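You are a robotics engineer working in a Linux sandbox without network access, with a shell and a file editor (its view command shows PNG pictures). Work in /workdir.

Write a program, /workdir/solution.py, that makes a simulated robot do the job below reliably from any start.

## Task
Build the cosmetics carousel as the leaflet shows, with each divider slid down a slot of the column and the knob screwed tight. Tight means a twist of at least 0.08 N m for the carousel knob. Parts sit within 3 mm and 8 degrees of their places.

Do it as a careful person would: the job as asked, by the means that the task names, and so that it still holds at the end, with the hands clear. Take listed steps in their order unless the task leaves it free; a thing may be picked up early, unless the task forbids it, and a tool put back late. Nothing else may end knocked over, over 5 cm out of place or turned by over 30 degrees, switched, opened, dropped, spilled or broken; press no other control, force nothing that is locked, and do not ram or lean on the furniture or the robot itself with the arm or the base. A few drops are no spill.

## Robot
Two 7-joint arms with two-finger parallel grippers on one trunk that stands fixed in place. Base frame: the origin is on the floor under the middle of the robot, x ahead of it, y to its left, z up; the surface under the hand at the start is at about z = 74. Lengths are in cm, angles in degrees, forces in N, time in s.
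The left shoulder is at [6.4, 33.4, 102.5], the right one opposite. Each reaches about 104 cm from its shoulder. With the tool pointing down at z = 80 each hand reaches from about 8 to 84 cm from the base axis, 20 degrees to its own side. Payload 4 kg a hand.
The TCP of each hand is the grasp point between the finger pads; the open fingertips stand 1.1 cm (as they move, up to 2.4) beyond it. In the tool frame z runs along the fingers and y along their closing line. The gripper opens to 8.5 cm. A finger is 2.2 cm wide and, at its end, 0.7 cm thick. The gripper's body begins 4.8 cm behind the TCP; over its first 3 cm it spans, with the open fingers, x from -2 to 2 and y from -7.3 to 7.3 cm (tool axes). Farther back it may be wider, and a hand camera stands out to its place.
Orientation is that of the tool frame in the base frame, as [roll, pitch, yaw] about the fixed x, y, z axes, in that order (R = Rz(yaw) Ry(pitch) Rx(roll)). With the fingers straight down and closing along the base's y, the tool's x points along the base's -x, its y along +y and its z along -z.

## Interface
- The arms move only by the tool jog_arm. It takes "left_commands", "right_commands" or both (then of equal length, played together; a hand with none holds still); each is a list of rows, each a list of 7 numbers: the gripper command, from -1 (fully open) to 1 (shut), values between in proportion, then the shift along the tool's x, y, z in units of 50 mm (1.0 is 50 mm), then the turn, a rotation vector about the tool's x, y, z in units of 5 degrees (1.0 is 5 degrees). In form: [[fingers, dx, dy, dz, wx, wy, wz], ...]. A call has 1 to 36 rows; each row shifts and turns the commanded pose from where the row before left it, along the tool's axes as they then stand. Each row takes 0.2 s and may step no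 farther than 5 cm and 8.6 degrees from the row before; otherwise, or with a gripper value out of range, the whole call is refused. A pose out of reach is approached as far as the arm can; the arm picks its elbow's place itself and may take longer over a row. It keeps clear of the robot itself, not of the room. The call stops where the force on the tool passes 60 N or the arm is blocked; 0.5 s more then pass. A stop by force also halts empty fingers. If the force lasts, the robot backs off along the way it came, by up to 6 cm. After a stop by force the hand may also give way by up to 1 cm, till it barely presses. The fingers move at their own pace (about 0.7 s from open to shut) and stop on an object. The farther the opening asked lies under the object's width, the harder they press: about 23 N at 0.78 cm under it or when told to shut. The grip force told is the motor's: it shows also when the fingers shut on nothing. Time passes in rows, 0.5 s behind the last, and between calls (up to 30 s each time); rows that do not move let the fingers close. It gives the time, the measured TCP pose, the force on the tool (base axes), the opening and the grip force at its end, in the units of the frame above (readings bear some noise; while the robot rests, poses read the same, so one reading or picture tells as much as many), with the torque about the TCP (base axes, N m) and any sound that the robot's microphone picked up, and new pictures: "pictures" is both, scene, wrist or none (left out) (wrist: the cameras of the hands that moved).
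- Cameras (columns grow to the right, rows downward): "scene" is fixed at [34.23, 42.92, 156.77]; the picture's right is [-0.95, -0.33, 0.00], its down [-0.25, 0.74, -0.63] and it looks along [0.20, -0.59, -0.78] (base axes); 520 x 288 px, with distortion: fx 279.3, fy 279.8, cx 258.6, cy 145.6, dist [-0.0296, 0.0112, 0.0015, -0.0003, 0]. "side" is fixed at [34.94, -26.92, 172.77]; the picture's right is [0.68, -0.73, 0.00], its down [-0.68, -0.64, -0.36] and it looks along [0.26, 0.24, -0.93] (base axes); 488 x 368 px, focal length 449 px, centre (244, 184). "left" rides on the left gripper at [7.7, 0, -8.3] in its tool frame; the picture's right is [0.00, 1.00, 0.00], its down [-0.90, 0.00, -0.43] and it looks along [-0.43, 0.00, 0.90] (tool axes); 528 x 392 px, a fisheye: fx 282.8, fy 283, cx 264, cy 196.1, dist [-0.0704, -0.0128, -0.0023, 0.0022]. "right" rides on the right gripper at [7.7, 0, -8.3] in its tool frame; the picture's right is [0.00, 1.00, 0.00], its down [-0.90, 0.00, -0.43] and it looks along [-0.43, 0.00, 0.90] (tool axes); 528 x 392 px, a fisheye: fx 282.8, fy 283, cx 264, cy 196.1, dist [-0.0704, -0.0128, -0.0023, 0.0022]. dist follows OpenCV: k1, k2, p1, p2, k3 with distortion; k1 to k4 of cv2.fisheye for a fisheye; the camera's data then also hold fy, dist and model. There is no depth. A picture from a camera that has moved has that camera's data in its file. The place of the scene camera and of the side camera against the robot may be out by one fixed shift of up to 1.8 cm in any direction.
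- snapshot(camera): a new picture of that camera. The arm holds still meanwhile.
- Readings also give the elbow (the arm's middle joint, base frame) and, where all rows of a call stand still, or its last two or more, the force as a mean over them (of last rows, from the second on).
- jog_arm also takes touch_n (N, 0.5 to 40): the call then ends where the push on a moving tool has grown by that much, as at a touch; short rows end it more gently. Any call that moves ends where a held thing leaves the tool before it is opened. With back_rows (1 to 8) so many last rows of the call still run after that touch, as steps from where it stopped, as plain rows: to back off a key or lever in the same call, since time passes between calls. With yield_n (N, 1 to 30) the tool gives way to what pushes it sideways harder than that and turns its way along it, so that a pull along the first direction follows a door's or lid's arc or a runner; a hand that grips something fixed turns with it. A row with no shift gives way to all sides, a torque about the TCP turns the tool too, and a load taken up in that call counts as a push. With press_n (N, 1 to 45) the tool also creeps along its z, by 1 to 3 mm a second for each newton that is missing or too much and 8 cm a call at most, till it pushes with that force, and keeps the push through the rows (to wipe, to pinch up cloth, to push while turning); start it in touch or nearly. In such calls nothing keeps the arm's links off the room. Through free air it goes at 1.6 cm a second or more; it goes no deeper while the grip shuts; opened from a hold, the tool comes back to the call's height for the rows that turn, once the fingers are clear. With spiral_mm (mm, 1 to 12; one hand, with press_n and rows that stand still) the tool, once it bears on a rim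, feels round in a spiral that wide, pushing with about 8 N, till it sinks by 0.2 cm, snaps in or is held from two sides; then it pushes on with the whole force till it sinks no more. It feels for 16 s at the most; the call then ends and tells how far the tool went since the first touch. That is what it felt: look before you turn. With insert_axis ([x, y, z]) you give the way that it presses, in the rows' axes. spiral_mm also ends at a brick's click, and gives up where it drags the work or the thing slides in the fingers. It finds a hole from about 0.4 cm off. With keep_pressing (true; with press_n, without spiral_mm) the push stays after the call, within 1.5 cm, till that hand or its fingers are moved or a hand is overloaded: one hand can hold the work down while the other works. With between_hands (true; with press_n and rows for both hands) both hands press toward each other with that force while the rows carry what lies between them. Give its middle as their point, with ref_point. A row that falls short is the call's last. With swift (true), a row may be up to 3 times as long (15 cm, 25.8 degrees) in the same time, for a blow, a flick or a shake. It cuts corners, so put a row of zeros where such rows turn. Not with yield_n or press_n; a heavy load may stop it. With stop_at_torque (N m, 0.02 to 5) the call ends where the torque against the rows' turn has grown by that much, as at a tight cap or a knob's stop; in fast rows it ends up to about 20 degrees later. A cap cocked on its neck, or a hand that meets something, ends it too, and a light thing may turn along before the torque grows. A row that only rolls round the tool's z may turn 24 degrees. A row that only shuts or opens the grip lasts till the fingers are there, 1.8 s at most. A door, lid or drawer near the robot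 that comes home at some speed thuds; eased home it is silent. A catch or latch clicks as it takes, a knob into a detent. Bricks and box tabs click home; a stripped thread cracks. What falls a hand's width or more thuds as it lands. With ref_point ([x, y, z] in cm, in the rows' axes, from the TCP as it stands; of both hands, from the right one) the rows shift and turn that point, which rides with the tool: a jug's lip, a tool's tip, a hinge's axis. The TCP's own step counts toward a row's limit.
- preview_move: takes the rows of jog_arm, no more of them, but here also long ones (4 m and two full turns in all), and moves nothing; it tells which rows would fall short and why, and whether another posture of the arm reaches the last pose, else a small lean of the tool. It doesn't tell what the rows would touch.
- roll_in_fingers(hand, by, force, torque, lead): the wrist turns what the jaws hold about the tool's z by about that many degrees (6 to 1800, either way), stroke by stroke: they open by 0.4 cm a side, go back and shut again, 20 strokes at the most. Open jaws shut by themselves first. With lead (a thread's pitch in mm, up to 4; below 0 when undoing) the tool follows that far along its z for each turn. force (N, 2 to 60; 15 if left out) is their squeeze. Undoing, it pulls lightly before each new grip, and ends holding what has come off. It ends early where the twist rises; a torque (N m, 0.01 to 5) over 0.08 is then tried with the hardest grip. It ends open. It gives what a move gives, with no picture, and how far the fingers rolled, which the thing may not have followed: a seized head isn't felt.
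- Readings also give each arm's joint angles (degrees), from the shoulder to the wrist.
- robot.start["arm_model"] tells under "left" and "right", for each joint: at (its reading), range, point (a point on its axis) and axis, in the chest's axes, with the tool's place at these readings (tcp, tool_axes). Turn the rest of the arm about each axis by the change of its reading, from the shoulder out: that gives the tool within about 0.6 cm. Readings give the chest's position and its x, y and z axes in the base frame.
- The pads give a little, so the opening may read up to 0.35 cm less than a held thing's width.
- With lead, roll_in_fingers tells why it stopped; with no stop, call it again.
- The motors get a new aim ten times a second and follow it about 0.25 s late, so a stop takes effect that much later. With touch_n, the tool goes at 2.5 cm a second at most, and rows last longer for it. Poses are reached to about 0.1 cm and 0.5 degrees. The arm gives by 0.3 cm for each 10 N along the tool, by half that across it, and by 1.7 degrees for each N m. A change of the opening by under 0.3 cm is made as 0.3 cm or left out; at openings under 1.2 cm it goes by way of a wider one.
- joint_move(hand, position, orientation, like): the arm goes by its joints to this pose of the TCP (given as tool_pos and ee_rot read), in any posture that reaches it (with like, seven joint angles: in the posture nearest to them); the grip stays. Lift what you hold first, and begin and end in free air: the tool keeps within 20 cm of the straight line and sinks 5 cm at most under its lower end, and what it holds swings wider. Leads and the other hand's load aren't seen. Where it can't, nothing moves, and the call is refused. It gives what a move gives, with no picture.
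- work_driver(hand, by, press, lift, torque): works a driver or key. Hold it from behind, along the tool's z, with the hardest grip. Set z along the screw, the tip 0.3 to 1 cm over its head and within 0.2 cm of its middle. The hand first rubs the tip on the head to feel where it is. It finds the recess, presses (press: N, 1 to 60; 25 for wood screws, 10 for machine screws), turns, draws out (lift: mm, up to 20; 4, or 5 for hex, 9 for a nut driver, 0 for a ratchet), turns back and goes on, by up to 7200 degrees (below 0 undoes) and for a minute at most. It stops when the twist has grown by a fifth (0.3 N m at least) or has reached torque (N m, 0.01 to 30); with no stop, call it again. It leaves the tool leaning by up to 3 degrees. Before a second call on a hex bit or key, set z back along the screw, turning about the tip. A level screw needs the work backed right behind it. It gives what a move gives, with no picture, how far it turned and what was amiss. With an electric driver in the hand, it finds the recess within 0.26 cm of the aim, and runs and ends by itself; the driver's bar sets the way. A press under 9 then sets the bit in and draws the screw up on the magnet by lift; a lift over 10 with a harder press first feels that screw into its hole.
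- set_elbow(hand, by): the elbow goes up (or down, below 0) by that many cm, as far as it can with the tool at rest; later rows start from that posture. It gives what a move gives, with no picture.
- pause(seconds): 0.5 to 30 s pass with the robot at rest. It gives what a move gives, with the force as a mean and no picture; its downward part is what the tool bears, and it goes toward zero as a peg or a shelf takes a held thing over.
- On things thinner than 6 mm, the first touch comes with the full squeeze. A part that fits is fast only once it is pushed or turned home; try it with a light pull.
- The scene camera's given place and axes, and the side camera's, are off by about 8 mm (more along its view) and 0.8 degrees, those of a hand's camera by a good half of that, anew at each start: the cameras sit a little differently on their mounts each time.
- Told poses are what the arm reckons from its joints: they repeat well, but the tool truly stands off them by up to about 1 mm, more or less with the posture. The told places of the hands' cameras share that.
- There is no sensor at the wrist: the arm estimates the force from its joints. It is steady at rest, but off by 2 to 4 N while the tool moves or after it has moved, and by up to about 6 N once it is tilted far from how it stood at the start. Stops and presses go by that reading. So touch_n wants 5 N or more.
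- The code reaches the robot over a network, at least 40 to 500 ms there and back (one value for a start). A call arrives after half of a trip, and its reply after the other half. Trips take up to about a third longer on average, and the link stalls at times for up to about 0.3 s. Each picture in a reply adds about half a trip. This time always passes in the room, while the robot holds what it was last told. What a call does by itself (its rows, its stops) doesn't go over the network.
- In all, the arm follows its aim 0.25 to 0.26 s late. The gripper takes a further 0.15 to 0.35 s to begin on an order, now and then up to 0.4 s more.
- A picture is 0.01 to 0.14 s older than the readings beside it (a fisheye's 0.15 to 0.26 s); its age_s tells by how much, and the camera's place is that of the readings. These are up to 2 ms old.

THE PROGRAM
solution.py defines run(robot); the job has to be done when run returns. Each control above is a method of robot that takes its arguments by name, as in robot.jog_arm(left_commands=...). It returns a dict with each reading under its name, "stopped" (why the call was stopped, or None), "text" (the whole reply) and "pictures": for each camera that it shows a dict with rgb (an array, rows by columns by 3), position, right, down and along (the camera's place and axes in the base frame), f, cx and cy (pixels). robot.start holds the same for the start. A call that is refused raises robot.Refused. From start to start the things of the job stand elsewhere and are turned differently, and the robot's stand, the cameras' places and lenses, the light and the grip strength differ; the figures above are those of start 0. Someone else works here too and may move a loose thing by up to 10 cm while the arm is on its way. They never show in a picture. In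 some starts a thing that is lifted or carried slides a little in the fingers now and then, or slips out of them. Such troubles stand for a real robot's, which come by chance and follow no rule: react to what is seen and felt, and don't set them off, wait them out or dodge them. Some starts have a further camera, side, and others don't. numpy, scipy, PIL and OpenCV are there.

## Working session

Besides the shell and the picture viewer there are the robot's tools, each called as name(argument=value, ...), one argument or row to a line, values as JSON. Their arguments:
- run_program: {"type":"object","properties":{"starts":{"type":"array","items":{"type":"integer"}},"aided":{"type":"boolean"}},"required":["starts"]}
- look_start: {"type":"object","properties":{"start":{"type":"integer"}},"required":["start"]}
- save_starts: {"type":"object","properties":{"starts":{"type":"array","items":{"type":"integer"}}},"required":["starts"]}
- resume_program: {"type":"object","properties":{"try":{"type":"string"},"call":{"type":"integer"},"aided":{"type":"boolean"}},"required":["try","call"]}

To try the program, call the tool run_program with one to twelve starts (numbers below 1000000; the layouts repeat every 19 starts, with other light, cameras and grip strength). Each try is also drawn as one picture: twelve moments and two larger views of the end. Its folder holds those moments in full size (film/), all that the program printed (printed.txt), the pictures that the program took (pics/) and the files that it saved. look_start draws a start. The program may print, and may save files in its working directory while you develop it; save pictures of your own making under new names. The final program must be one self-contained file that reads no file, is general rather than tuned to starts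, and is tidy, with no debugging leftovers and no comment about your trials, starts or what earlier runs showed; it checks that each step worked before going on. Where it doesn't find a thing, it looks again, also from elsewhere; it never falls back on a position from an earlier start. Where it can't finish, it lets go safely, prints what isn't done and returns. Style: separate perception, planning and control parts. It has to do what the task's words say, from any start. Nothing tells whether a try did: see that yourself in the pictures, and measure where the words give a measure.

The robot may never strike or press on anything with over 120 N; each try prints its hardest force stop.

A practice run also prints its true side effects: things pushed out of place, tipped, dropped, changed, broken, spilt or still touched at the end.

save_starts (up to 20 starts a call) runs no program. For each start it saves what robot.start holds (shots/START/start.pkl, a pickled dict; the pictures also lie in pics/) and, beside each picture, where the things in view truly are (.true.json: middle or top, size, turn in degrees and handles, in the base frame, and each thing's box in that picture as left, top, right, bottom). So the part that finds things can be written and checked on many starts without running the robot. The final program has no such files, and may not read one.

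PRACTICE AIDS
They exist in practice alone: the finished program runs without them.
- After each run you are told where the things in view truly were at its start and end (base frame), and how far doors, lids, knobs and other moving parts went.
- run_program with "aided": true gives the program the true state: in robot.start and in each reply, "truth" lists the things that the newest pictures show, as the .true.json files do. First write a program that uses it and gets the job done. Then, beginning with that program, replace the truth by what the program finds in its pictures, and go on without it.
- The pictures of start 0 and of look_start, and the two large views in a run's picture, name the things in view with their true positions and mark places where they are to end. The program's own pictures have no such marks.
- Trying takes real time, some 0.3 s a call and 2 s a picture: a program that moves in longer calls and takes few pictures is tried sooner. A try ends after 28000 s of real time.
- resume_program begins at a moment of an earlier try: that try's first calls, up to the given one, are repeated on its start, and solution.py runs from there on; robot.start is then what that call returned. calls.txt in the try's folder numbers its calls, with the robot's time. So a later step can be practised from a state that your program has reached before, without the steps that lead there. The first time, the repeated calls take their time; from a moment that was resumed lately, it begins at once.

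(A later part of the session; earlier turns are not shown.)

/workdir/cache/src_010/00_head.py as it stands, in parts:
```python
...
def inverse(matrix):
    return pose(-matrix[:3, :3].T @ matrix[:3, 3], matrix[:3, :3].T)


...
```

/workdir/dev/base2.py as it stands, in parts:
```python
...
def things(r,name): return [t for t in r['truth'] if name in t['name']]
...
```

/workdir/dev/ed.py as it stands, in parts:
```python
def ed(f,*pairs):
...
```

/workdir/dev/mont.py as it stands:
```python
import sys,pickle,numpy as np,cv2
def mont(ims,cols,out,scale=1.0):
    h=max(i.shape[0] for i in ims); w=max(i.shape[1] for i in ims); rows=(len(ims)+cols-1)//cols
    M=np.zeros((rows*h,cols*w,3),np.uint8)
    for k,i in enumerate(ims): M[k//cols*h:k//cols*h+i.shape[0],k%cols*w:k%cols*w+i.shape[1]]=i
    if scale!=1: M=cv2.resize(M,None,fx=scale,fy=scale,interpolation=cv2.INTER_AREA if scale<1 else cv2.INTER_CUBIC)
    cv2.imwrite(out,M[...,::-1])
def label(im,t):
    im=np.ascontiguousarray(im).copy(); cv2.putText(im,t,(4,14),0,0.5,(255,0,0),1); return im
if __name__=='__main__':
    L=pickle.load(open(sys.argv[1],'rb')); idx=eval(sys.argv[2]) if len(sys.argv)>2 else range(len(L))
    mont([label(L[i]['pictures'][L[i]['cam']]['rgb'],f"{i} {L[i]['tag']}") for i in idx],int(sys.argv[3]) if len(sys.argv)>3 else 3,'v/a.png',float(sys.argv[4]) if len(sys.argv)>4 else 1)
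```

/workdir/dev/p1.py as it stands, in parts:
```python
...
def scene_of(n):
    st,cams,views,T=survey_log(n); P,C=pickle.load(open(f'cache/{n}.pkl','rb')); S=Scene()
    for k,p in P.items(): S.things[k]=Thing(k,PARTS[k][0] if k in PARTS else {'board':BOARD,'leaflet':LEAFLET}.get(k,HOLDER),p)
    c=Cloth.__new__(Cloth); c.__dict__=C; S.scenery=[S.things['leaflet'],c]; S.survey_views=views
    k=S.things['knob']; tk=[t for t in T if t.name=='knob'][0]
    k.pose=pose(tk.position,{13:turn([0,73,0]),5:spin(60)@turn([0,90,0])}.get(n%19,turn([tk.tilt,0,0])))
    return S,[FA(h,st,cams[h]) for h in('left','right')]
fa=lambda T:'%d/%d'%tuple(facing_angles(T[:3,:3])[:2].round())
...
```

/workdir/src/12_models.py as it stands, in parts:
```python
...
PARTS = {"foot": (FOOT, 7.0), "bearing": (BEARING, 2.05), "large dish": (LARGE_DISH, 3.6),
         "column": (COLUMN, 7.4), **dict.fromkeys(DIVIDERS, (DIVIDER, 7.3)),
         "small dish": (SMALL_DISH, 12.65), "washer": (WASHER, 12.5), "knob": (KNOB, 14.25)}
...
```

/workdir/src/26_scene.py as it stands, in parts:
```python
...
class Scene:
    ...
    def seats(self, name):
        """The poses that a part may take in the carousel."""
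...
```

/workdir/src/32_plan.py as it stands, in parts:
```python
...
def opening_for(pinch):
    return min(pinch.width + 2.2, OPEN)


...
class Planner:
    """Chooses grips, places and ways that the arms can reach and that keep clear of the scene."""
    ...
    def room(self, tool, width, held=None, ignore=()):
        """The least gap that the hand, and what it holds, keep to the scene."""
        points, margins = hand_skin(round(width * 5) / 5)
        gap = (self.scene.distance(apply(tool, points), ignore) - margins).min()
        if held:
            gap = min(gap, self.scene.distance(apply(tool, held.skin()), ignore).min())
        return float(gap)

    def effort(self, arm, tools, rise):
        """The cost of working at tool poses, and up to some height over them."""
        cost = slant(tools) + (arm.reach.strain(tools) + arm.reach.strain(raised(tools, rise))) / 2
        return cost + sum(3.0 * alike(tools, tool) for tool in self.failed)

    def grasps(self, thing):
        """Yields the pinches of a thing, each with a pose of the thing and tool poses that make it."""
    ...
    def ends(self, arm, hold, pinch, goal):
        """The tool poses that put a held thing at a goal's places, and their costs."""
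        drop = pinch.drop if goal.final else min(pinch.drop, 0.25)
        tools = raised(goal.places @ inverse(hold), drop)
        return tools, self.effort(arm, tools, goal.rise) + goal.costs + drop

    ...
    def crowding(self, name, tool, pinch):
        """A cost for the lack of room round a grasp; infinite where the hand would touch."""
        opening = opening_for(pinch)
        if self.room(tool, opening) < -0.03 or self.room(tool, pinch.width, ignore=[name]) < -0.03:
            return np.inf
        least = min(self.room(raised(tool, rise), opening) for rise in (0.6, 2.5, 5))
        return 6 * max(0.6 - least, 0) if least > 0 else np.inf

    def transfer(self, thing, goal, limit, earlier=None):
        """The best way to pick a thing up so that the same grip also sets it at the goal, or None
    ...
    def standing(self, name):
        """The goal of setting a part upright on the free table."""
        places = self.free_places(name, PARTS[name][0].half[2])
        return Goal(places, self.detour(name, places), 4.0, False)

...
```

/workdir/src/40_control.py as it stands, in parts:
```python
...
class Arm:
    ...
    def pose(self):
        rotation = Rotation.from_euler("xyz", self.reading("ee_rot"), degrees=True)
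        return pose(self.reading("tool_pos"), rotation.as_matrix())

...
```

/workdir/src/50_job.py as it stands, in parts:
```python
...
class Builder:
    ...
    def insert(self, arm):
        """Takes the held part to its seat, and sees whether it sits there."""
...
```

```bash
cd /workdir; cat src/50_job.py; cat dev/mk.sh dev/noroll.py dev/rec.py dev/w.sh dev/p2.sh dev/p1.py
```

```text
# ==================================================================================================
# The job
# ==================================================================================================

PATIENCE = 14


class Builder:
    """Builds the carousel part by part, looking before and after each step."""

    def __init__(self, robot):
        self.link = Link(robot)
        self.arms = [Arm(self.link, side) for side in ("left", "right")]
        self.scene = Scene()
        self.planner = Planner(self.scene, self.arms)
        self.last_seen, self.tight = {}, False
        self.regrips, self.misses = collections.Counter(), collections.Counter()

    # ---------------------------------------------------------------------------------- looking

    def shot_pair(self, x, y, apart, z, lean):
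        """Brings the open hands to either side of a place, and returns a shot of each."""
        tools = [pose([x, y + sign * apart, z], facing(0, lean)) for sign in (1, -1)]
        self.link.jog({arm.side: arm.rows_through([tool]) for arm, tool in zip(self.arms, tools)})
        return [arm.shot() for arm in self.arms]

    def calibrated_views(self, pairs):
        views = []
        for arm, shots in zip(self.arms, zip(*pairs)):
            arm.camera.find_mount(shots)
            arm.camera.find_grey(shots[:2])
            views += [arm.camera.view(*shot) for shot in shots]
        return views

    def survey(self):
        """Finds the board from near the robot, then everything else from over the board."""
        pairs, height = [[arm.camera.first_shot for arm in self.arms]], self.scene.table + 27
        for arm in self.arms:
            arm.raise_elbow()
        for x, apart, lean in ((47, 14, 20), (54, 12, 30), (58, 30, 30)):
            pairs.append(self.shot_pair(x, 0, apart, height, lean))
            if self.scene.find_setting(self.calibrated_views(pairs)):
                break
        else:
            raise Trouble("the parts board isn't to be seen")
        x, y, _ = self.scene.things["board"].position
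        pairs.append(self.shot_pair(x - 3, y, 29, height - 1, 22))
        pairs.append(self.shot_pair(x, y, 12, height + 1, 28))
        views = self.calibrated_views(pairs)
        self.scene.find_setting(views)
        self.scene.find_parts(PARTS, views)

    def overview(self, points):
        """Views from over each of the points."""
        views = []
        for arm, tool in filter(None, map(self.planner.overlook, points)):
            with contextlib.suppress(OutOfReach):
                self.employ(arm)
                arm.opening = OPEN
                views.append(self.look_from(arm, tool))
        return views

    def hunt(self, name):
        """Looks for a missing part round where it was last seen, then all over the table."""
        scene = self.scene
        if name in self.last_seen:
            middle = self.last_seen.pop(name)
            views = self.overview([middle + offset for offset in ((0, 9, 0), (-8, 0, 0), (0, -9, 0))])
            if views and scene.search(name, scene.volume(views, middle, (24, 24), 0.6), scene.seats(name)[:4]):
                return
        scene.find_parts([name], self.overview(scene.things["board"].position
                                               + grid((-22, 0), (-32, -11, 11, 32), [0])))
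        if name not in scene.things:
            raise Trouble(f"the {name} isn't to be found")

    def look_from(self, arm, tool):
        self.travel(arm, tool)
        return arm.look()

    def refind(self, name, views):
        self.last_seen[name] = self.scene.things[name].position
        if not self.scene.refind(name, views):
            raise Trouble(f"the {name} isn't where it was")
        return self.scene.things[name]

    def look_at_hold(self, arm, tool=None):
        """Takes a view, from a tool pose if one is given, and sees how the part sits in the hand."""
        view = arm.look() if tool is None else self.look_from(arm, tool)
        arm.held = find_in_hand(arm.held, view, self.scene.others())
        return view.holding(arm.held)

    # ----------------------------------------------------------------------------------- moving

    def travel(self, arm, tool):
        try:
            way = self.planner.route(arm, tool)
            if way is None:
                raise OutOfReach(arm, "has no free way to")
            arm.go(*way)
        except OutOfReach:
            self.planner.failed.append(tool)
            raise

    def park(self, arm):
        place = self.planner.rest(arm)
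        if level_gap(arm.pose, place) > 3:
            self.travel(arm, place)
            arm.raise_elbow()

    def unwind(self, arm):
        """Brings an arm, by its joints, into an easy posture high over the table."""
        arm.move(at_height(arm.pose, max(arm.pose[2, 3], self.scene.table + 28)))
        arm.unwind(pose([50, 0.7 * arm.reach.shoulder[1], self.scene.table + 33], facing(0)))

    def employ(self, arm):
        """Takes the other arm out of this one's way, and readies this one."""
        self.park(self.arms[arm is self.arms[0]])
        if arm.wound_up():
            self.unwind(arm)

    def plan_move(self, name, earlier=None):
        plan = self.planner.next_move(name, earlier, self.regrips[name])
        if plan is None:
            self.last_seen[name] = self.scene.things.pop(name).position
            raise Trouble(f"there is no room or reach to grip the {name}")
        return plan

    def fetch(self, name):
        """Looks closely at a part, and picks it up."""
        plan = self.plan_move(name)
        for _ in range(3):
            arm, earlier = plan.arm, plan
            self.employ(arm)
            arm.opening = opening_for(plan.pinch)
            self.refind(name, [self.look_from(arm, tool) for tool in self.planner.peeks(arm, plan.tool)])
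            plan = self.plan_move(name, earlier)
            if plan.arm is arm and alike(plan.tool, earlier.tool):
                break
        else:
            arm = plan.arm
            self.employ(arm)
            self.travel(arm, raised(plan.tool, 5))
        arm.plan, arm.opening = plan, opening_for(plan.pinch)
        arm.go(raised(plan.tool, 4), raised(plan.tool, 2), step=2)
        if arm.lower(plan.tool) > 0.35:
            raise Trouble(f"the fingers met something on their way to the {name}")
        hold = shifted(plan.hold, apply(inverse(arm.pose), plan.tool[:3, 3]) * [1, 0, 1])
        arm.grip(0)
        if not arm.grips():
            raise Trouble(f"the fingers missed the {name}")
        if name == "knob" and self.scene.on_rod(self.scene.things[name]):
            arm.unscrew()
        arm.held = self.scene.things.pop(name).moved(hold)
        arm.go(self.planner.way_out(arm, 1.5 if name == "foot" else 3.5), step=1.5)

    def choose_end(self, arm, goal):
        """Which of a goal's places to take the held part to, and the tool pose there."""
        tools, costs = self.planner.ends(arm, arm.held.pose, arm.plan.pinch, goal)
        index, _ = self.planner.best_end(arm.held.name, arm.plan.pinch, tools, costs)
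        if index is None:
            raise BadGrip(f"the {arm.held.name} can't be put in place as it is held")
        return index, tools[index]

    def release(self, arm, place):
        """Lets go of the part, lifts the hand off it, and returns views of it."""
        self.scene.things[arm.held.name], arm.held = arm.held.moved(place), None
        tool = arm.pose
        arm.grip(opening_for(arm.plan.pinch))
        high, low = self.planner.peeks(arm, tool)
        arm.go(low, step=2)
        return [arm.look(), self.look_from(arm, high)]

    def set_down(self, arm, goal):
        """Puts the held part on the table."""
        name = arm.held.name
        self.look_at_hold(arm, raised(self.choose_end(arm, goal)[1], 2.5))
        index, end = self.choose_end(arm, goal)
        self.travel(arm, raised(end, 2))
        if arm.lower(end, step=0.4) > 0.7 and not self.misses[name]:
            self.misses[name] += 1
            raise Trouble(f"something is in the way of the {name}")
        self.regrips[name] += 1
        self.refind(name, self.release(arm, goal.places[index]))

    def aim(self, arm):
        """Sights the held part and its way in. Returns its seat, and the pose above that at which
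        it starts to go in."""
        name, scene = arm.held.name, self.scene
        goal = self.planner.seated(name)
        index, end = self.choose_end(arm, goal)
        marks = grid([0], [0], [0, -0.6, -1.2])
        if name in DIVIDERS:
            marks = np.vstack([marks, grid([-1.8, 1.8], [-1.8, 1.8], [-2.0])])
        top = raised(scene.things["foot"].pose, FOOT.half[2])
        over = raised(end, goal.rise - arm.plan.pinch.drop + 1.3 + 2.1 * (name in DIVIDERS))
        sights = self.planner.sights(arm, over, top[:3, 3] + marks)
        if not scene.find_carousel([self.look_at_hold(arm, tool) for tool in sights]):
            scene.find_carousel([self.look_at_hold(arm, shifted(over, (-2, y, 9))) for y in (-7, 7)])
            raise Trouble("the carousel isn't to be seen")
        if level_gap(scene.things["foot"].pose, top) > 1.5:
            raise Trouble("the carousel isn't where it was")
        return scene.seats(name)[index], raised(scene.seats(name)[index], goal.rise)

    def enter(self, arm, entry):
        """Starts the held part onto the rod or into its slot. After a miss it aims a little aside."""
        name = arm.held.name
        aim = shifted(entry, 0.12 * min(self.misses[name], 1) * heading(137 * self.misses[name]))
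        over = raised(aim @ inverse(arm.held.pose), 1.4)
        arm.go(at_height(over, max(arm.pose[2, 3], over[2, 3])), over, step=2.5)
        self.look_at_hold(arm)
        tool, (depth, needed) = aim @ inverse(arm.held.pose), (0.9, 0.22) if name == "knob" else (1.2, 0.6)
        if depth - arm.lower(raised(tool, 0.4), raised(tool, -depth), step=0.25) < needed and "dish" not in name:
            arm.feel_for_hole()
        return self.is_in(arm, entry, needed)

    def is_in(self, arm, entry, depth):
        """Whether the held part's lower end is seen to be so far down the rod or the slot."""
        self.look_at_hold(arm)
        nose = np.array([3.2 * (arm.held.shape is DIVIDER), 0, -arm.held.shape.half[2]])
        way = apply(arm.pose @ arm.held.pose, nose) - apply(entry, nose)
        return arm.grips() and way[2] < -depth and np.hypot(*way[:2]) < 0.55

    def slide_home(self, arm, seat, entry):
        """Takes a part that has entered down to its seat. One that sticks on its way is left to slide."""
        way = (arm.pose @ arm.held.pose)[2, 3] - seat[2, 3] - arm.plan.pinch.drop
        return way < 0.15 or arm.lower(raised(arm.pose, -way), touch=12.0) < 1 or self.is_in(arm, entry, 0.6)

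    def insert(self, arm):
        """Takes the held part to its seat, and sees whether it sits there."""
        name = arm.held.name
        seat, entry = self.aim(arm)
        if not (self.enter(arm, entry) and (name == "knob" or self.slide_home(arm, seat, entry))):
            self.misses[name] += 1
            raise Trouble(f"the {name} didn't go in")
        self.tight = name == "knob" and any(arm.roll(900, TIGHT) for _ in range(5))
        views = self.release(arm, seat)
        if not self.scene.shows(name, seat, views):
            self.refind(name, views)
        if self.scene.seat_of(name) is None or name == "knob" and not self.tight:
            raise Trouble(f"the {name} doesn't sit right")

    def advance(self, name):
        """Takes the next step with a part, and notes it as built in once it is seen in its seat."""
        arm = next((arm for arm in self.arms if arm.held), None)
        if arm is None and name not in self.scene.things:
            self.hunt(name)
        elif arm is None:
            self.fetch(name)
        elif arm.plan.goal.final:
            self.insert(arm)
        else:
            self.set_down(arm, arm.plan.goal)
        seat = self.scene.seat_of(name)
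        if seat is not None and (name != "knob" or self.tight) and (name != "foot" or self.regrips[name]):
            self.scene.things[name].pose = seat
            self.scene.built.append(name)

    def regain(self, trouble):
        """After a trouble: notes what has left the hands, and lifts the hands clear."""
        for arm in self.arms:
            if arm.held and not arm.grips():
                self.last_seen[arm.held.name], arm.held = apply(arm.pose, arm.held.position), None
            if arm.held and isinstance(trouble, BadGrip):
                arm.plan = arm.plan._replace(goal=self.planner.as_held(arm))
            if not arm.held and arm.opening == 0:
                arm.grip(opening_for(arm.plan.pinch))
            arm.move(self.planner.way_out(arm, 0), step=1.5)
        if isinstance(trouble, OutOfReach):
            self.unwind(trouble.arm)

    def install(self, name):
        """Works on a part until it is built in."""
        troubles = []
        while name not in self.scene.built:
            if len(troubles) + self.regrips[name] > PATIENCE:
                raise Trouble(f"gave up on the {name}: {troubles[-1] if troubles else 'it does not stay in place'}")
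            try:
                self.advance(name)
            except Trouble as trouble:
                troubles.append(trouble)
                with contextlib.suppress(Trouble):
                    self.regain(trouble)

    def finish(self):
        """Puts down whatever is still held, and takes the hands clear."""
        for arm in self.arms:
            with contextlib.suppress(Trouble):
                if arm.held:
                    self.set_down(arm, self.planner.as_held(arm))
            with contextlib.suppress(Trouble):
                arm.held = None
                arm.grip(OPEN)
                self.park(arm)


def run(robot):
    builder = Builder(robot)
    try:
        builder.survey()
        for name in PARTS:
            builder.install(name)
    except Trouble as trouble:
        missing = [name for name in PARTS if name not in builder.scene.built]
        print(f"Not done: {', '.join(missing)} ({trouble}).")
    else:
        print("The carousel is built and its knob is tight.")
    builder.finish()
# usage: mk.sh [python settings]  -> solution.py with recorder
cd /workdir; (cat src/*.py; echo; echo "$1"; cat dev/rec.py; [ -n "$2" ] && cat $2) > solution.py; python3 -c "import ast;ast.parse(open('solution.py').read())" && python3 -m pyflakes solution.py 2>/dev/null | head
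def _noroll(*a): _P('READY TO ROLL'); print('ready to roll'); raise _Stop
Arm.roll=_noroll


# ---- development recorder
import pickle as _pk, time as _tm, traceback as _tb, os as _os
np.set_printoptions(precision=2,suppress=True,linewidth=250)
_O=open(_os.environ.get('OUT','out.txt'),'w'); _S={'t':0,'n':0,'p':0,'truth':[],'t0':_tm.time()}
def _P(*a): print('%6.1f c%d'%(_S['t'],_S['n']),*a,file=_O,flush=True)
def _fp(T): return '%s %s'%(T[:3,3].round(2),facing_angles(T[:3,:3]).round(1))
def _ft(t): return 'None' if t is None else '%s %s tilt%.1f az%.0f yaw%.1f'%(t.name,t.position.round(2),angle_between(t.axis,UP),bearing_of(t.axis),bearing_of(t.pose[:3,0]))
def _tr(name,near=None):
    k=name.split()[0]; c=[t for t in _S['truth'] if k in t['name'] and 'centre' in t]
    if near is not None: c=sorted(c,key=lambda t:np.linalg.norm(np.array(t['centre'])-near))[:1]
    return ' '.join('TRUE %s y%s t%s'%(t['centre'],t['yaw'],t['tilt']) for t in c)
class _Rob:
    def __init__(s,robot):
        s.r=robot; s.start=robot.start; s.Refused=robot.Refused; s.f=open(_os.environ.get('LOG','log.pkl'),'wb'); _pk.dump(('start',{},dict(robot.start)),s.f)
    def __getattr__(s,name):
        def f(**k):
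            try: r=getattr(s.r,name)(**k)
            except s.Refused as e: _P('REFUSED',name,e); _pk.dump((name,k,str(e)),s.f); raise
            _S['n']+=1; _S['t']=r.get('t',_S['t'])
            if name=='snapshot': _S['p']+=1; _S['truth']=r.get('truth',[])
            _pk.dump((name,k,dict(r)),s.f); s.f.flush()
            if name not in('snapshot','preview_move','set_elbow'):
                h=k.get('hand') or ('left' if 'left_commands' in k else 'right'); o={a:b for a,b in k.items() if 'commands' not in a and a!='hand'}
                _P('  .',name[:4],h[0],len(k.get(h+'_commands',[])),o or '',r[h+'_tool_pos'],'F',r[h+'_force'],'w',r[h+'_grip_width'],'j',np.round(r[h+'_joint angles']).astype(int),(r['stopped'] or '')[:90], ('TEXT '+' '.join(l for l in r['text'].split('\n') if not l.startswith(('left_','right_','t:','chest')))[:400]) if 'spiral_mm' in k or name!='jog_arm' else '')
            return r
        return f
def _wrap(obj,name,fmt,pre=None):
    g=obj is None; f=globals()[name] if g else getattr(obj,name)
    def w(*a,**k):
        if pre: _P(pre(*a,**k))
        r=f(*a,**k)
        if fmt and fmt(r,*a,**k): _P(fmt(r,*a,**k))
        return r
    if g: globals()[name]=w
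    else: setattr(obj,name,w)
_wrap(None,'identify',lambda r,name,*a:' id %.2f %s %s'%(r[1],_ft(r[0]),_tr(name,r[0].position if r[0] else None)) if _S['p']>6 else ' s %s %.2f'%(name,r[1]))
_wrap(None,'find_in_hand',lambda r,h,v,o:' hand d%s rot%s world %s t%.0f %s'%((r.position-h.position).round(2),turn_vector(r.pose[:3,:3]@h.pose[:3,:3].T).round(1),apply(v.tool,r.position).round(2),angle_between(v.tool[:3,:3]@r.axis,UP),_tr(h.name,apply(v.tool,r.position))))
_wrap(Scene,'shows',lambda r,s,n,p,v:' shows %s %s %s'%(r,p[:3,3].round(2),_tr(n,p[:3,3])))
_wrap(Scene,'find_rod',lambda r,s,v:' rod %s stack %s %s'%(r,s.things['foot'].position.round(2),_tr('foot')))
_wrap(Scene,'find_turn',lambda r,s,v:' turn %s %s'%(_ft(s.things['column']),_tr('column')) if 'column' in s.built else '')
_wrap(Planner,'next_move',lambda r,s,n,*a:'plan %s %s'%(n,r and '%s %s final=%s'%(r.arm.side,_fp(r.tool),r.goal.final)))
_wrap(Builder,'aim',lambda r,s,a:'aim seat %s'%r[0][:3,3].round(2))
_wrap(Builder,'regain',None,lambda s,t:'TROUBLE %s'%t)
_wrap(Builder,'hunt',None,lambda s,n:'HUNT %s'%n)
_wrap(Arm,'lower',lambda r,a,*g,**k:' lower left %.2f'%r)
_wrap(Arm,'look',lambda r,a:' look #%d %s'%(_S['p'],_fp(r.tool)))
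class _Stop(Exception): pass
STOP_AFTER=globals().get('STOP_AFTER')
_inst=Builder.install
def _install(s,name):
    _P('=====',name,'real',round(_tm.time()-_S['t0'])); _inst(s,name)
    if name==STOP_AFTER: raise _Stop
Builder.install=_install
_run=run
def run(robot):
    try: _run(_Rob(robot))
    except _Stop: pass
    except Exception: _P('CRASH',_tb.format_exc()); print('CRASH')
    _P('END real',round(_tm.time()-_S['t0']))
_C=open(_os.environ.get('CASES','cases.pkl'),'wb')
def _th(t): return None if t is None else (t.name,t.pose.copy())
def _case(kind,views,**k): _pk.dump(dict(kind=kind,call=_S['n'],views=[(getattr(v,'n',None),_th(v.held)) for v in views],**k),_C); _C.flush()
def _state(s): return dict(things=[_th(t) for t in s.things.values()],built=list(s.built))
_lk=Arm.look
def _look(a): v=_lk(a); v.n=_S['p']; return v
Arm.look=_look
def _rec(obj,name,before):
    g=obj is None; f=globals()[name] if g else getattr(obj,name)
    def w(*a): before(*a); return f(*a)
    if g: globals()[name]=w
    else: setattr(obj,name,w)
_rec(None,'find_in_hand',lambda h,v,o=(),*x:_case('hand',[v],held=_th(h),others=[_th(t) for t in o]))
_rec(Scene,'shows',lambda s,n,p,v:_case('shows',v,name=n,place=p.copy(),**_state(s)))
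_rec(Scene,'refind',lambda s,n,v:_case('refind',v,name=n,**_state(s)))
_rec(Scene,'find_carousel',lambda s,v:_case('carousel',v,**_state(s)))
_rec(Scene,'search',lambda s,n,vol,*h:_case('search',vol.views,name=n,low=vol.low,high=vol.points[-1,-1,-1],cell=vol.cell,**_state(s)))
# w.sh run from-pattern lines [filter] : condensed log from a pattern on
grep -v '^ *[0-9.]* c[0-9]*  s ' runs/$1/out.txt | sed -n "/$2/,\$p" | grep -vE "${4:-NOTHING}" | head -${3:-60} | sed -E 's/^ *[0-9.]+ //; s/ +/ /g; s/\[ /[/g; s/ \]/]/g; s/, /,/g; s/the force on the tool changed by as much as was asked.*/TOUCH/; s/\{.touch_n.: 7.0\}/T/; s/\. jog_ //' | cut -c1-${5:-190}
(python3 $1 "range(19,29)" $2 > /tmp/a1 2>&1 & python3 $1 "range(29,38)" $2 > /tmp/a2 2>&1; wait); cat /tmp/a1 /tmp/a2
# planner dry run on cached surveys
from sv import *
class FA:
    def __init__(s,side,st,cam):
        s.side=side; s.reach=Reach(side,st); s.camera=cam; s.opening=s.width=OPEN; s.held=None; s.park()
    def park(s): s.pose=pose([32,48 if s.side=='left' else -48,102],facing(0)); s.azimuth=0
    def sweep(s,w,step=4.5,ts=8.): return s.reach.sweep(s.pose,s.azimuth,w,step,ts)
    def go(s,T): s.pose=T; a=s.reach.azimuth(T); s.azimuth=a+wrap(facing_angles(T[:3,:3])[0]-a)
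def scene_of(n):
    st,cams,views,T=survey_log(n); P,C=pickle.load(open(f'cache/{n}.pkl','rb')); S=Scene()
    for k,p in P.items(): S.things[k]=Thing(k,PARTS[k][0] if k in PARTS else {'board':BOARD,'leaflet':LEAFLET}.get(k,HOLDER),p)
    c=Cloth.__new__(Cloth); c.__dict__=C; S.scenery=[S.things['leaflet'],c]; S.survey_views=views
    k=S.things['knob']; tk=[t for t in T if t.name=='knob'][0]
    k.pose=pose(tk.position,{13:turn([0,73,0]),5:spin(60)@turn([0,90,0])}.get(n%19,turn([tk.tilt,0,0])))
    return S,[FA(h,st,cams[h]) for h in('left','right')]
fa=lambda T:'%d/%d'%tuple(facing_angles(T[:3,:3])[:2].round())
if __name__=='__main__':
  for n in eval(sys.argv[1]):
    S,arms=scene_of(n); PL=Planner(S,arms); out=[]; t0=time.time()
    def travel(a,T):
        w=PL.route(a,T)
        if w is None: out.append('NOROUTE')
        a.go(T)
    for name in PARTS:
        for k in range(4):
            p=PL.next_move(name,None,k)
            if not p: out.append(name+' NOPLAN'); break
            a=p.arm; a.opening=a.width=opening_for(p.pinch)
            for o in arms:
                if o is not a: T=o.pose; az=o.azimuth; o.park(); G=o.pose; o.pose=T; o.azimuth=az; travel(o,G)
            for T in PL.peeks(a,p.tool): travel(a,T)
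            th=S.things.pop(name); pl=min(equivalents(th),key=lambda q:np.linalg.norm(apply(q,np.array(p.pinch.anchor,float))-p.tool[:3,3])+9*np.linalg.norm(q[:3,:3]@p.pinch.axis-p.tool[:3,1]))
            a.held=th.moved(p.hold); a.width=p.pinch.width; a.go(raised(p.tool,3))
            E_=PL.ends(a,a.held.pose,p.pinch,p.goal); end=E_[0][PL.best_end(name,p.pinch,*E_)[0]]
            if p.goal.final:
                top=raised(end,p.goal.rise+1.2-p.pinch.drop); f=S.things['foot'].position
                pts=np.array([[f[0],f[1],z] for z in(86.5,87.2,88)]); ss=PL.sights(a,top,pts)
                for T in ss: travel(a,T)
                if len(ss)<2: out.append('ONESIGHT')
            else: travel(a,raised(end,3))
            S.things[name]=th.moved(raised(end,-p.pinch.drop)@a.held.pose); a.held=None; a.width=a.opening; a.go(raised(end,p.goal.rise+2 if p.goal.final else 5))
            if name[:3] in("col","kno") or not p.goal.final and name!="foot": out.append(f"{name[:3]}{a.side[0].upper()} {fa(p.tool)}>{fa(end)}"+('' if p.goal.final else '@%d,%d'%tuple(end[:2,3])))
            if p.goal.final or name=='foot': S.built.append(name); break
    print(n%19,round(time.time()-t0),' '.join(out),flush=True)
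```

```bash
cd /workdir; sed -i "s/pose(\[32,48 if s.side=='left' else -48,102\]/pose([44,50 if s.side=='left' else -50,101]/" dev/p1.py; cat dev/sv.py dev/t3.py dev/lib.py | head -80; nproc; time sh dev/p2.sh dev/p1.py
```

```text
# recorded surveys
from lib import *
import os
load(globals(),['00_','10_','12_','20_','22_','24_','26_','28_','30_','32_','34_'])
sys.path.insert(0,'/workdir'); from tools_truth import truth
def rd_pose(r,h): return pose(r[h+'_tool_pos'],Rotation.from_euler('xyz',r[h+'_ee_rot'],degrees=True).as_matrix())
NAMES={'foot':FOOT,'bearing':BEARING,'large':LARGE_DISH,'column':COLUMN,'divider':DIVIDER,'small':SMALL_DISH,'washer':WASHER,'knob':KNOB,'board':BOARD,'leaflet':LEAFLET}
def truth_things(tr):
    out={}
    for t in tr:
        for k,sh in NAMES.items():
            if k in t['name']:
                c=np.array(t['centre'],float); R=spin(t['yaw']+{'divider':180,'board':90,'leaflet':90}.get(k,0))
                if k=='leaflet': R=R@turn([90,0,0])
                elif not t.get('tilt'): c[2]=t['foot_top_z'][0]+sh.half[2]
                if k=='board': c[2]=74.45
                th=Thing(k,sh,pose(c,R)); th.tilt=t.get('tilt',0); out[k,tuple(c.round(0))]=th
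    return list(out.values())
def survey_log(n):
    f=sorted(glob.glob(f'/workdir/runs/00[67]_start{n}/log.pkl'))[-1]; L=pickle.load(open(f,'rb')); st=L[0]; cams={}; views=[]
    for h in('left','right'):
        P=[st['pictures'][h]]+[r['pictures'][h] for r in L[1:] if r['cam']==h]
        c=cams[h]=Camera(P[0],rd_pose(st,h)); P=[(p,told_pose(p)@inverse(c.told_mount)) for p in P]; c.pics=P; c.find_mount(P[:2]); c.find_grey(P[:2]); views+=[c.view(*p) for p in P]
    return st,cams,views,truth_things(sum([r['truth'] for r in L],[]))
from sv import *
def err(t,T):
    c=[x for x in T if x.shape is t.shape]
    if not c: return '?'
    x=min(c,key=lambda x:np.linalg.norm(x.position-t.position)); d=t.position-x.position
    tl=angle_between(t.axis,UP); tl=min(tl,180-tl) if t.shape is COLUMN else tl
    y=0 if t.shape.round or x.tilt else wrap(bearing_of(t.pose[:3,0])-bearing_of(x.pose[:3,0]),90 if t.shape is COLUMN else 360)
    if t.shape is LEAFLET: tl-=90
    bad=np.linalg.norm(d)>(1.5 if t.shape is LEAFLET else .6) or abs(tl-x.tilt)>6 or abs(y)>6
    return ('!!' if bad else '')+f'{np.linalg.norm(d):.2f}'+(f' t{tl:.0f}/{x.tilt} y{y:.0f}' if bad or x.tilt else '')
SC={}; _id=pursue
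def pursue(name,*a): r=_id(name,*a); SC[name]=r; return r
import sv; sv.pursue=pursue
if __name__=='__main__':
  os.makedirs('cache',exist_ok=True)
  for n in eval(sys.argv[1]):
    st,cams,views,T=survey_log(n); t0=time.time(); out=[]
    S=Scene(); S.find_setting(views); S.find_parts(PARTS,views)
    for name,(t,sc) in SC.items():
        if not t or '!!' in err(t,T) or (sc<.34 and name!='leaflet'): out.append(f"{name[:3]} {sc:.2f} {err(t,T) if t else '!!none'}")
    print(n,round(time.time()-t0),'footz %.2f'%(S.things['foot'].position[2]-81.9),' | '.join(out),flush=True)
    pickle.dump(({k:t.pose for k,t in S.things.items()},S.scenery[1].__dict__),open(f'cache/{n}.pkl','wb'))
import sys,pickle,glob,json,time,numpy as np,cv2
sys.path.insert(0,'/workdir/dev')
from mont import mont,label
np.set_printoptions(precision=3,suppress=True,linewidth=200)
def load(g,files=None):
    for f in sorted(glob.glob('/workdir/src/*.py')):
        if files is None or any(k in f for k in files): exec(compile(open(f).read(),f,'exec'),g)
def crop(im,cx,cy,r,size=480):
    s=size/(2*r); M=np.array([[s,0,size/2-s*cx],[0,s,size/2-s*cy]]); return cv2.warpAffine(im,M,(size,size),flags=cv2.INTER_CUBIC),M
def show(view,pts,size=460,r=None,c=None,gamma=1.0,txt='',pts2=None):
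    uv=view.project(pts) if len(pts) else np.zeros((0,2))
    if c is None: c=(uv.min(0)+uv.max(0))/2 if len(uv) else view.size/2
    if r is None: r=(uv.max(0)-uv.min(0)).max()/2*1.15+6 if len(uv) else 260
    im,M=crop((255*(view.rgb/255.)**gamma).astype(np.uint8),c[0],c[1],r,size)
    for P,col in ((uv,(0,255,0)),(view.project(pts2) if pts2 is not None and len(pts2) else [],(0,80,255))):
        for p in P: q=M@np.r_[p,1]; cv2.circle(im,(int(q[0]*16),int(q[1]*16)),16,col,-1,cv2.LINE_AA,4)
    return label(im,txt)
2
0 3 colL -157/55>-90/-36 knoR 45/0>60/0
1 2 colL -2/0>0/0 knoR 0/0>45/0
2 2 colL -19/12>0/12 knoR 0/0>45/0
3 3 colL -15/0>-90/0 knoR 0/12>75/12@42,23 knoR 62/0>45/0
4 2 colL -34/0>0/0 knoR 30/0>60/0
5 3 colL 35/12>-90/12 knoR 60/-12>15/-12@41,-23 knoR 15/-12>15/-12@41,-23 knoR 15/-12>15/-12@41,-23 knoR 15/-12>15/-12@41,-23
6 2 colL -21/0>0/0 knoR 0/0>45/0
7 3 colL -32/-36>-135/55@41,-23 colL -45/0>-90/0 knoR 60/-12>15/-12@40,-23 knoR 15/0>45/0
8 2 colL -40/0>0/0 knoR 0/0>45/0
9 3 colL -27/0>-90/0 knob NOPLAN
10 3 colL -1/24>-135/63@41,-21 colL -45/0>-90/0 knoR 60/0>45/0
11 3 colL 27/0>0/0 knoR 30/24>75/24@46,23 knoL -9/0>-45/0
12 2 colL -31/0>0/0 knoR 30/0>45/0
13 3 colL -53/12>-90/12 knob NOPLAN
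14 3 colL -17/24>0/24 knob NOPLAN
15 3 colL 32/0>-90/0 knoR 60/-25>15/-25@40,-23 knoR 16/0>45/0
16 2 colL 53/0>0/0 knoR 0/24>60/24@51,23 knoL -17/0>-45/0
17 2 colL 42/24>-90/24 knoR 0/0>45/0
18 3 colL -29/12>0/12 knoR 75/0>45/0
real	0m27.902s
user	0m52.500s
sys	0m0.538s
```

View /workdir/start0/pics/000_scene.png

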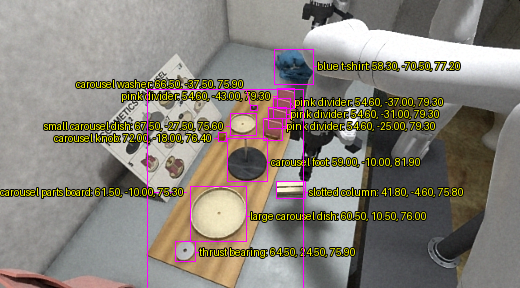

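```bash
cd /workdir; diff <(sed -n '/^# How a shape/,$p' cache/src_010/32_plan.py 2>/dev/null || cat cache/src_010/3*.py) src/32_plan.py | head -150; ls cache/src_010; diff cache/src_010/30_reach.py src/30_reach.py
```

```text
74c74
<         ground = self.scene.floor(thing.position, [thing.name]) + 0.15
---
>         ground = self.scene.floor(thing.position, [thing.name]) + 0.06
178a179,184
>     def as_held(self, arm):
>         """The goal of setting a part on the free table in the way that it hangs in the hand."""
>         hanging = pose(rotation=(arm.pose @ arm.held.pose)[:3, :3])
>         places = self.free_places(arm.held.name, -apply(hanging, arm.held.shape.skin)[:, 2].min()) @ hanging
>         return Goal(places, 0.01 * np.linalg.norm(places[:, :3, 3] - arm.pose[:3, 3], axis=1), 4.0, False)
> 
213c219,220
<         costs = [(cost, index, arm) for arm in self.arms for index, cost in enumerate(self.effort(arm, tools, 0))]
---
>         costs = [(cost + 0.02 * level_gap(arm.pose, tools[index]), index, arm)
>                  for arm in self.arms if not arm.held for index, cost in enumerate(self.effort(arm, tools, 0))]
236a244,255
>     def way_out(self, arm, least):
>         """The lowest tool pose straight over the present one at which the hand and its load are free."""
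>         tools = [raised(arm.pose, rise) for rise in np.arange(least, 17, 0.5)]
>         return next((tool for tool in tools if self.room(tool, arm.width, arm.held) > 0.8), tools[-1])
> 
>     def rest(self, arm):
>         """A tool pose to the arm's own side that leaves the table to the other arm."""
>         side = np.sign(arm.reach.shoulder[1])
>         tools = [pose([x, side * y, self.scene.table + z], facing(0))
>                  for x, y, z in ((44, 50, 27), (36, 62, 27), (46, 48, 36), (46, 38, 27))]
>         return max(tools, key=lambda tool: min(self.room(tool, OPEN), 2.5))
> 
241c260
<             choices = [shifted(tool, pull * inward) for pull in (0, 3, 6, 10, 15, -5)]
---
>             choices = [shifted(tool, pull * inward) for pull in (0, 3, 6, 10, 15, -5, -10)]
00_head.py
10_shapes.py
12_models.py
20_view.py
22_camera.py
24_search.py
26_scene.py
30_reach.py
32_plan.py
40_control.py
50_job.py
22c22,23
<         """For tool poses: the reach that is left, and the wrist's bend and twist in degrees."""
---
>         """For tool poses: the reach that is left, and in degrees the upper arm's lean from upright
>         and the wrist's bend and twist."""
25,27c26,29
<         cosine = (self.fore ** 2 + length ** 2 - self.upper ** 2) / (2 * self.fore * length)
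<         slope = np.arcsin(way[..., 2] / length) - np.arccos(np.clip(cosine, -1, 1))
<         forearm = unit(way * [1, 1, 0]) * np.cos(slope)[..., None] + UP * np.sin(slope)[..., None]
---
>         rise = np.arcsin(way[..., 2] / length)
>         upper, fore = (np.arccos(np.clip((a * a + length ** 2 - b * b) / (2 * a * length), -1, 1))
>                        for a, b in ((self.upper, self.fore), (self.fore, self.upper)))
>         forearm = unit(way * [1, 1, 0]) * np.cos(rise - fore)[..., None] + UP * np.sin(rise - fore)[..., None]
29c31,32
<         return self.upper + self.fore - length, np.degrees(np.arccos(z)), np.degrees(np.arctan2(y, x))
---
>         angles = np.degrees([np.pi / 2 - rise - upper, np.arccos(z), np.arctan2(y, x)])
>         return self.upper + self.fore - length, *angles
33,36c36,41
<         spare, bend, twist = self.posture(tool)
<         cost = (np.maximum(5 - spare, 0) ** 2 / 4 + np.maximum(bend - 90, 0) ** 2 / 100
<                 + np.maximum(30 - bend, 0) ** 2 / 100 + (twist / 130) ** 4)
<         within = (spare > 1.0) & (spare < 45) & (bend < 110) & (np.abs(twist) < 158)
---
>         spare, lean, bend, twist = self.posture(tool)
>         across = -np.sign(self.shoulder[1]) * self.azimuth(tool)
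>         cost = (np.maximum(5 - spare, 0) ** 2 / 4 + np.maximum(14 - lean, 0) ** 2 / 30 + (twist / 130) ** 4
>                 + np.maximum(bend - 90, 0) ** 2 / 100 + np.maximum(30 - bend, 0) ** 2 / 100
>                 + np.maximum(across - 56, 0) ** 2 / 100)
>         within = (spare > 1.0) & (spare < 45) & (lean > 0) & (bend < 110) & (np.abs(twist) < 158) & (across < 75)
```

```bash
cd /workdir; cat > dev/p4.py <<'E'
from p1 import *
n=int(sys.argv[1]); S,arms=scene_of(n); PL=Planner(S,arms)
# build the stack
S.things['foot'].pose=pose([44,0,81]); S.built=['foot']
for name in list(PARTS)[1:-1]:
    S.things[name].pose=S.seats(name)[0]; S.built.append(name)
k=S.things['knob']; print(k.pose)
for g in ('seated','standing','lying'):
    goal=getattr(PL,g)('knob'); print(g,np.min(goal.costs),[ (lambda p:p and (p.arm.side,fa(p.tool)))(PL.transfer(k,goal,l)) for l in (6,11,40,400)])
goal=PL.standing('knob')
for pinch,place,tools in PL.grasps(k):
    for a in arms:
        e=PL.effort(a,tools,6)
        for t,c in zip(tools,e):
            if c<12:
                hold=inverse(t)@place; E=PL.ends(a,hold,pinch,goal)
                print(a.side,fa(t),t[:3,3].round(2),round(c,1),'crowd',PL.crowding('knob',t,pinch),round(PL.room(t,opening_for(pinch)),2),E[1].min().round(1))
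E
python3 dev/p4.py 28 | head -40
```

```text
[[  1.    0.    0.   51.1]
 [  0.   -1.   -0.  -46.6]
 [  0.    0.   -1.   75.5]
 [  0.    0.    0.    1. ]]
seated 0.0 [None, None, None, None]
standing 0.22605742460703332 [None, None, None, None]
lying 1.6671689676003862 [None, None, None, None]
right 90/-45 [ 51.1  -45.69  76.47] 2.3 crowd inf 0.12 inf
right 90/-36 [ 51.1  -45.84  76.59] 1.5 crowd inf 0.15 inf
right 90/-25 [ 51.1  -46.06  76.64] 0.7 crowd inf 0.17 inf
right 90/-12 [ 51.1  -46.33  76.57] 0.3 crowd inf 0.19 inf
right 90/0 [ 51.1  -46.6   76.39] 0.4 crowd inf 0.2 inf
right 90/12 [ 51.1  -46.87  76.57] 0.9 crowd inf 0.19 inf
right 90/24 [ 51.1  -47.12  76.64] 1.4 crowd inf 0.18 inf
right 90/35 [ 51.1  -47.34  76.59] 1.8 crowd inf 0.15 inf
right 90/45 [ 51.1  -47.51  76.47] 2.3 crowd inf 0.12 inf
right 90/55 [ 51.1  -47.65  76.28] 2.7 crowd inf 0.08 127.4
right 90/63 [ 51.1  -47.74  76.07] 3.4 crowd inf 0.04 96.8
right 75/-45 [ 51.34 -45.72  76.47] 2.3 crowd inf 0.12 inf
right 75/-36 [ 51.3  -45.87  76.59] 1.5 crowd inf 0.15 inf
right 75/-25 [ 51.24 -46.08  76.64] 0.7 crowd inf 0.17 inf
right 75/-12 [ 51.17 -46.34  76.57] 0.2 crowd inf 0.19 inf
right 75/0 [ 51.1  -46.6   76.39] 0.2 crowd inf 0.2 inf
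right 75/12 [ 51.03 -46.86  76.57] 0.6 crowd inf 0.19 inf
right 75/24 [ 50.96 -47.1   76.64] 1.1 crowd inf 0.18 inf
right 75/35 [ 50.91 -47.31  76.59] 1.7 crowd inf 0.15 inf
right 75/45 [ 50.86 -47.48  76.47] 2.2 crowd inf 0.12 inf
right 75/55 [ 50.83 -47.62  76.28] 2.7 crowd inf 0.08 127.4
right 75/63 [ 50.8  -47.71  76.07] 3.2 crowd inf 0.04 96.8
right 60/-45 [ 51.55 -45.81  76.47] 2.3 crowd inf -0.59 inf
right 60/-36 [ 51.48 -45.95  76.59] 1.4 crowd inf 0.15 inf
right 60/-25 [ 51.37 -46.13  76.64] 0.7 crowd inf 0.17 inf
right 60/-12 [ 51.23 -46.37  76.57] 0.2 crowd inf 0.19 inf
right 60/0 [ 51.1  -46.6   76.39] 0.1 crowd inf 0.2 inf
right 60/12 [ 50.97 -46.83  76.57] 0.4 crowd inf 0.19 inf
right 60/24 [ 50.84 -47.05  76.64] 1.0 crowd inf 0.18 inf
right 60/35 [ 50.73 -47.24  76.59] 1.6 crowd inf 0.15 inf
right 60/45 [ 50.65 -47.39  76.47] 2.3 crowd inf 0.12 inf
right 60/55 [ 50.57 -47.51  76.28] 3.0 crowd inf 0.08 127.4
right 45/-45 [ 51.74 -45.96  76.47] 2.3 crowd inf -0.94 infException ignored on flushing sys.stdout:
BrokenPipeError: [Errno 32] Broken pipe
```

```bash
cd /workdir; cat dev/ed.py; python3 - <<'E'
import sys; sys.path.insert(0,'dev')
from ed import ed
ed('32','or self.room(tool, pinch.width, ignore=[name]) < -0.03:','or self.room(tool, pinch.width, ignore=[name]) < -0.1:')
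E
sh dev/p2.sh dev/p1.py; time sh dev/p2.sh dev/t3.py
```

```text
def ed(f,*pairs):
    import glob
    p=glob.glob(f'/workdir/src/{f}*.py')[0] if f[0].isdigit() else '/workdir/'+f; s=open(p).read()
    for a,b in zip(pairs[::2],pairs[1::2]):
        if isinstance(a,tuple):
            i=s.index(a[0]); j=s.index(a[1],i) if a[1] else len(s); s=s[:i]+b+s[j:]
        else:
            assert s.count(a)==1,(f,s.count(a),a); s=s.replace(a,b)
    open(p,'w').write(s)
0 2 colL -157/55>-90/-36 knoR 45/0>60/0
1 2 colL -2/0>0/0 knoR 0/0>45/0
2 2 colL -19/12>0/12 knoR 0/0>45/0
3 2 colL -15/0>-90/0 knoR 0/12>75/12@42,23 knoR 62/0>45/0
4 2 colL -34/0>0/0 knoR 30/0>60/0
5 2 colL 35/12>-90/12 knoL -120/55>45/-35@41,-23 knoL -57/0>-45/0
6 2 colL -21/0>0/0 knoR 0/0>45/0
7 3 colL -32/-36>-135/55@41,-23 colL -45/0>-90/0 knoR 60/-12>15/-12@40,-23 knoR 15/0>45/0
8 2 colL -40/0>0/0 knoR 0/0>45/0
9 3 colL -27/0>-90/0 knoL -90/63>60/-27@50,-23 knoR -120/-45>105/45@52,22 knoL -15/0>-45/0
10 2 colL -1/24>-135/63@41,-21 colL -45/0>-90/0 knoR 60/0>45/0
11 2 colL 27/0>0/0 knoR 30/24>75/24@46,23 knoL -9/0>-45/0
12 2 colL -31/0>0/0 knoR 30/0>45/0
13 3 colL -53/12>-90/12 knoR 0/24>90/7@41,24 knoL 90/-45>-135/45@41,-23 knoL -60/0>-45/0
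14 3 colL -17/24>0/24 knoR 75/-36>120/54@52,23 knoL 120/-45>-120/45@51,-23 knoR 11/0>45/0
15 2 colL 32/0>-90/0 knoR 60/-25>15/-25@40,-23 knoR 16/0>45/0
16 2 colL 53/0>0/0 knoR 0/24>60/24@51,23 knoL -17/0>-45/0
17 2 colL 42/24>-90/24 knoR 0/0>45/0
18 2 colL -29/12>0/12 knoR 75/0>45/0
19 10 footz -0.11 col 0.33 0.15 t90/90 y0
20 10 footz -0.04 
21 9 footz -0.07 
22 10 footz 0.02 
23 10 footz -0.11 
24 10 footz -0.09 
25 9 footz -0.06 
26 10 footz -0.12 
27 11 footz 0.10 boa 0.30 0.12
28 9 footz 0.07 boa 0.33 0.09
29 13 footz -0.24 div 0.30 0.29
30 10 footz -0.11 
31 9 footz 0.06 
32 10 footz -0.05 kno 0.22 !!0.57 t176/73 y0
33 9 footz -0.01 
34 10 footz -0.08 div 0.32 0.01 | kno 0.33 !!0.08 t8/0 y0
35 9 footz -0.10 
36 9 footz -0.06 
37 10 footz 0.03 
real	1m40.946s
user	3m9.830s
sys	0m0.710s
```

```bash
cd /workdir; sh dev/mk.sh "PATIENCE=8"
```

```text
(no output)
```

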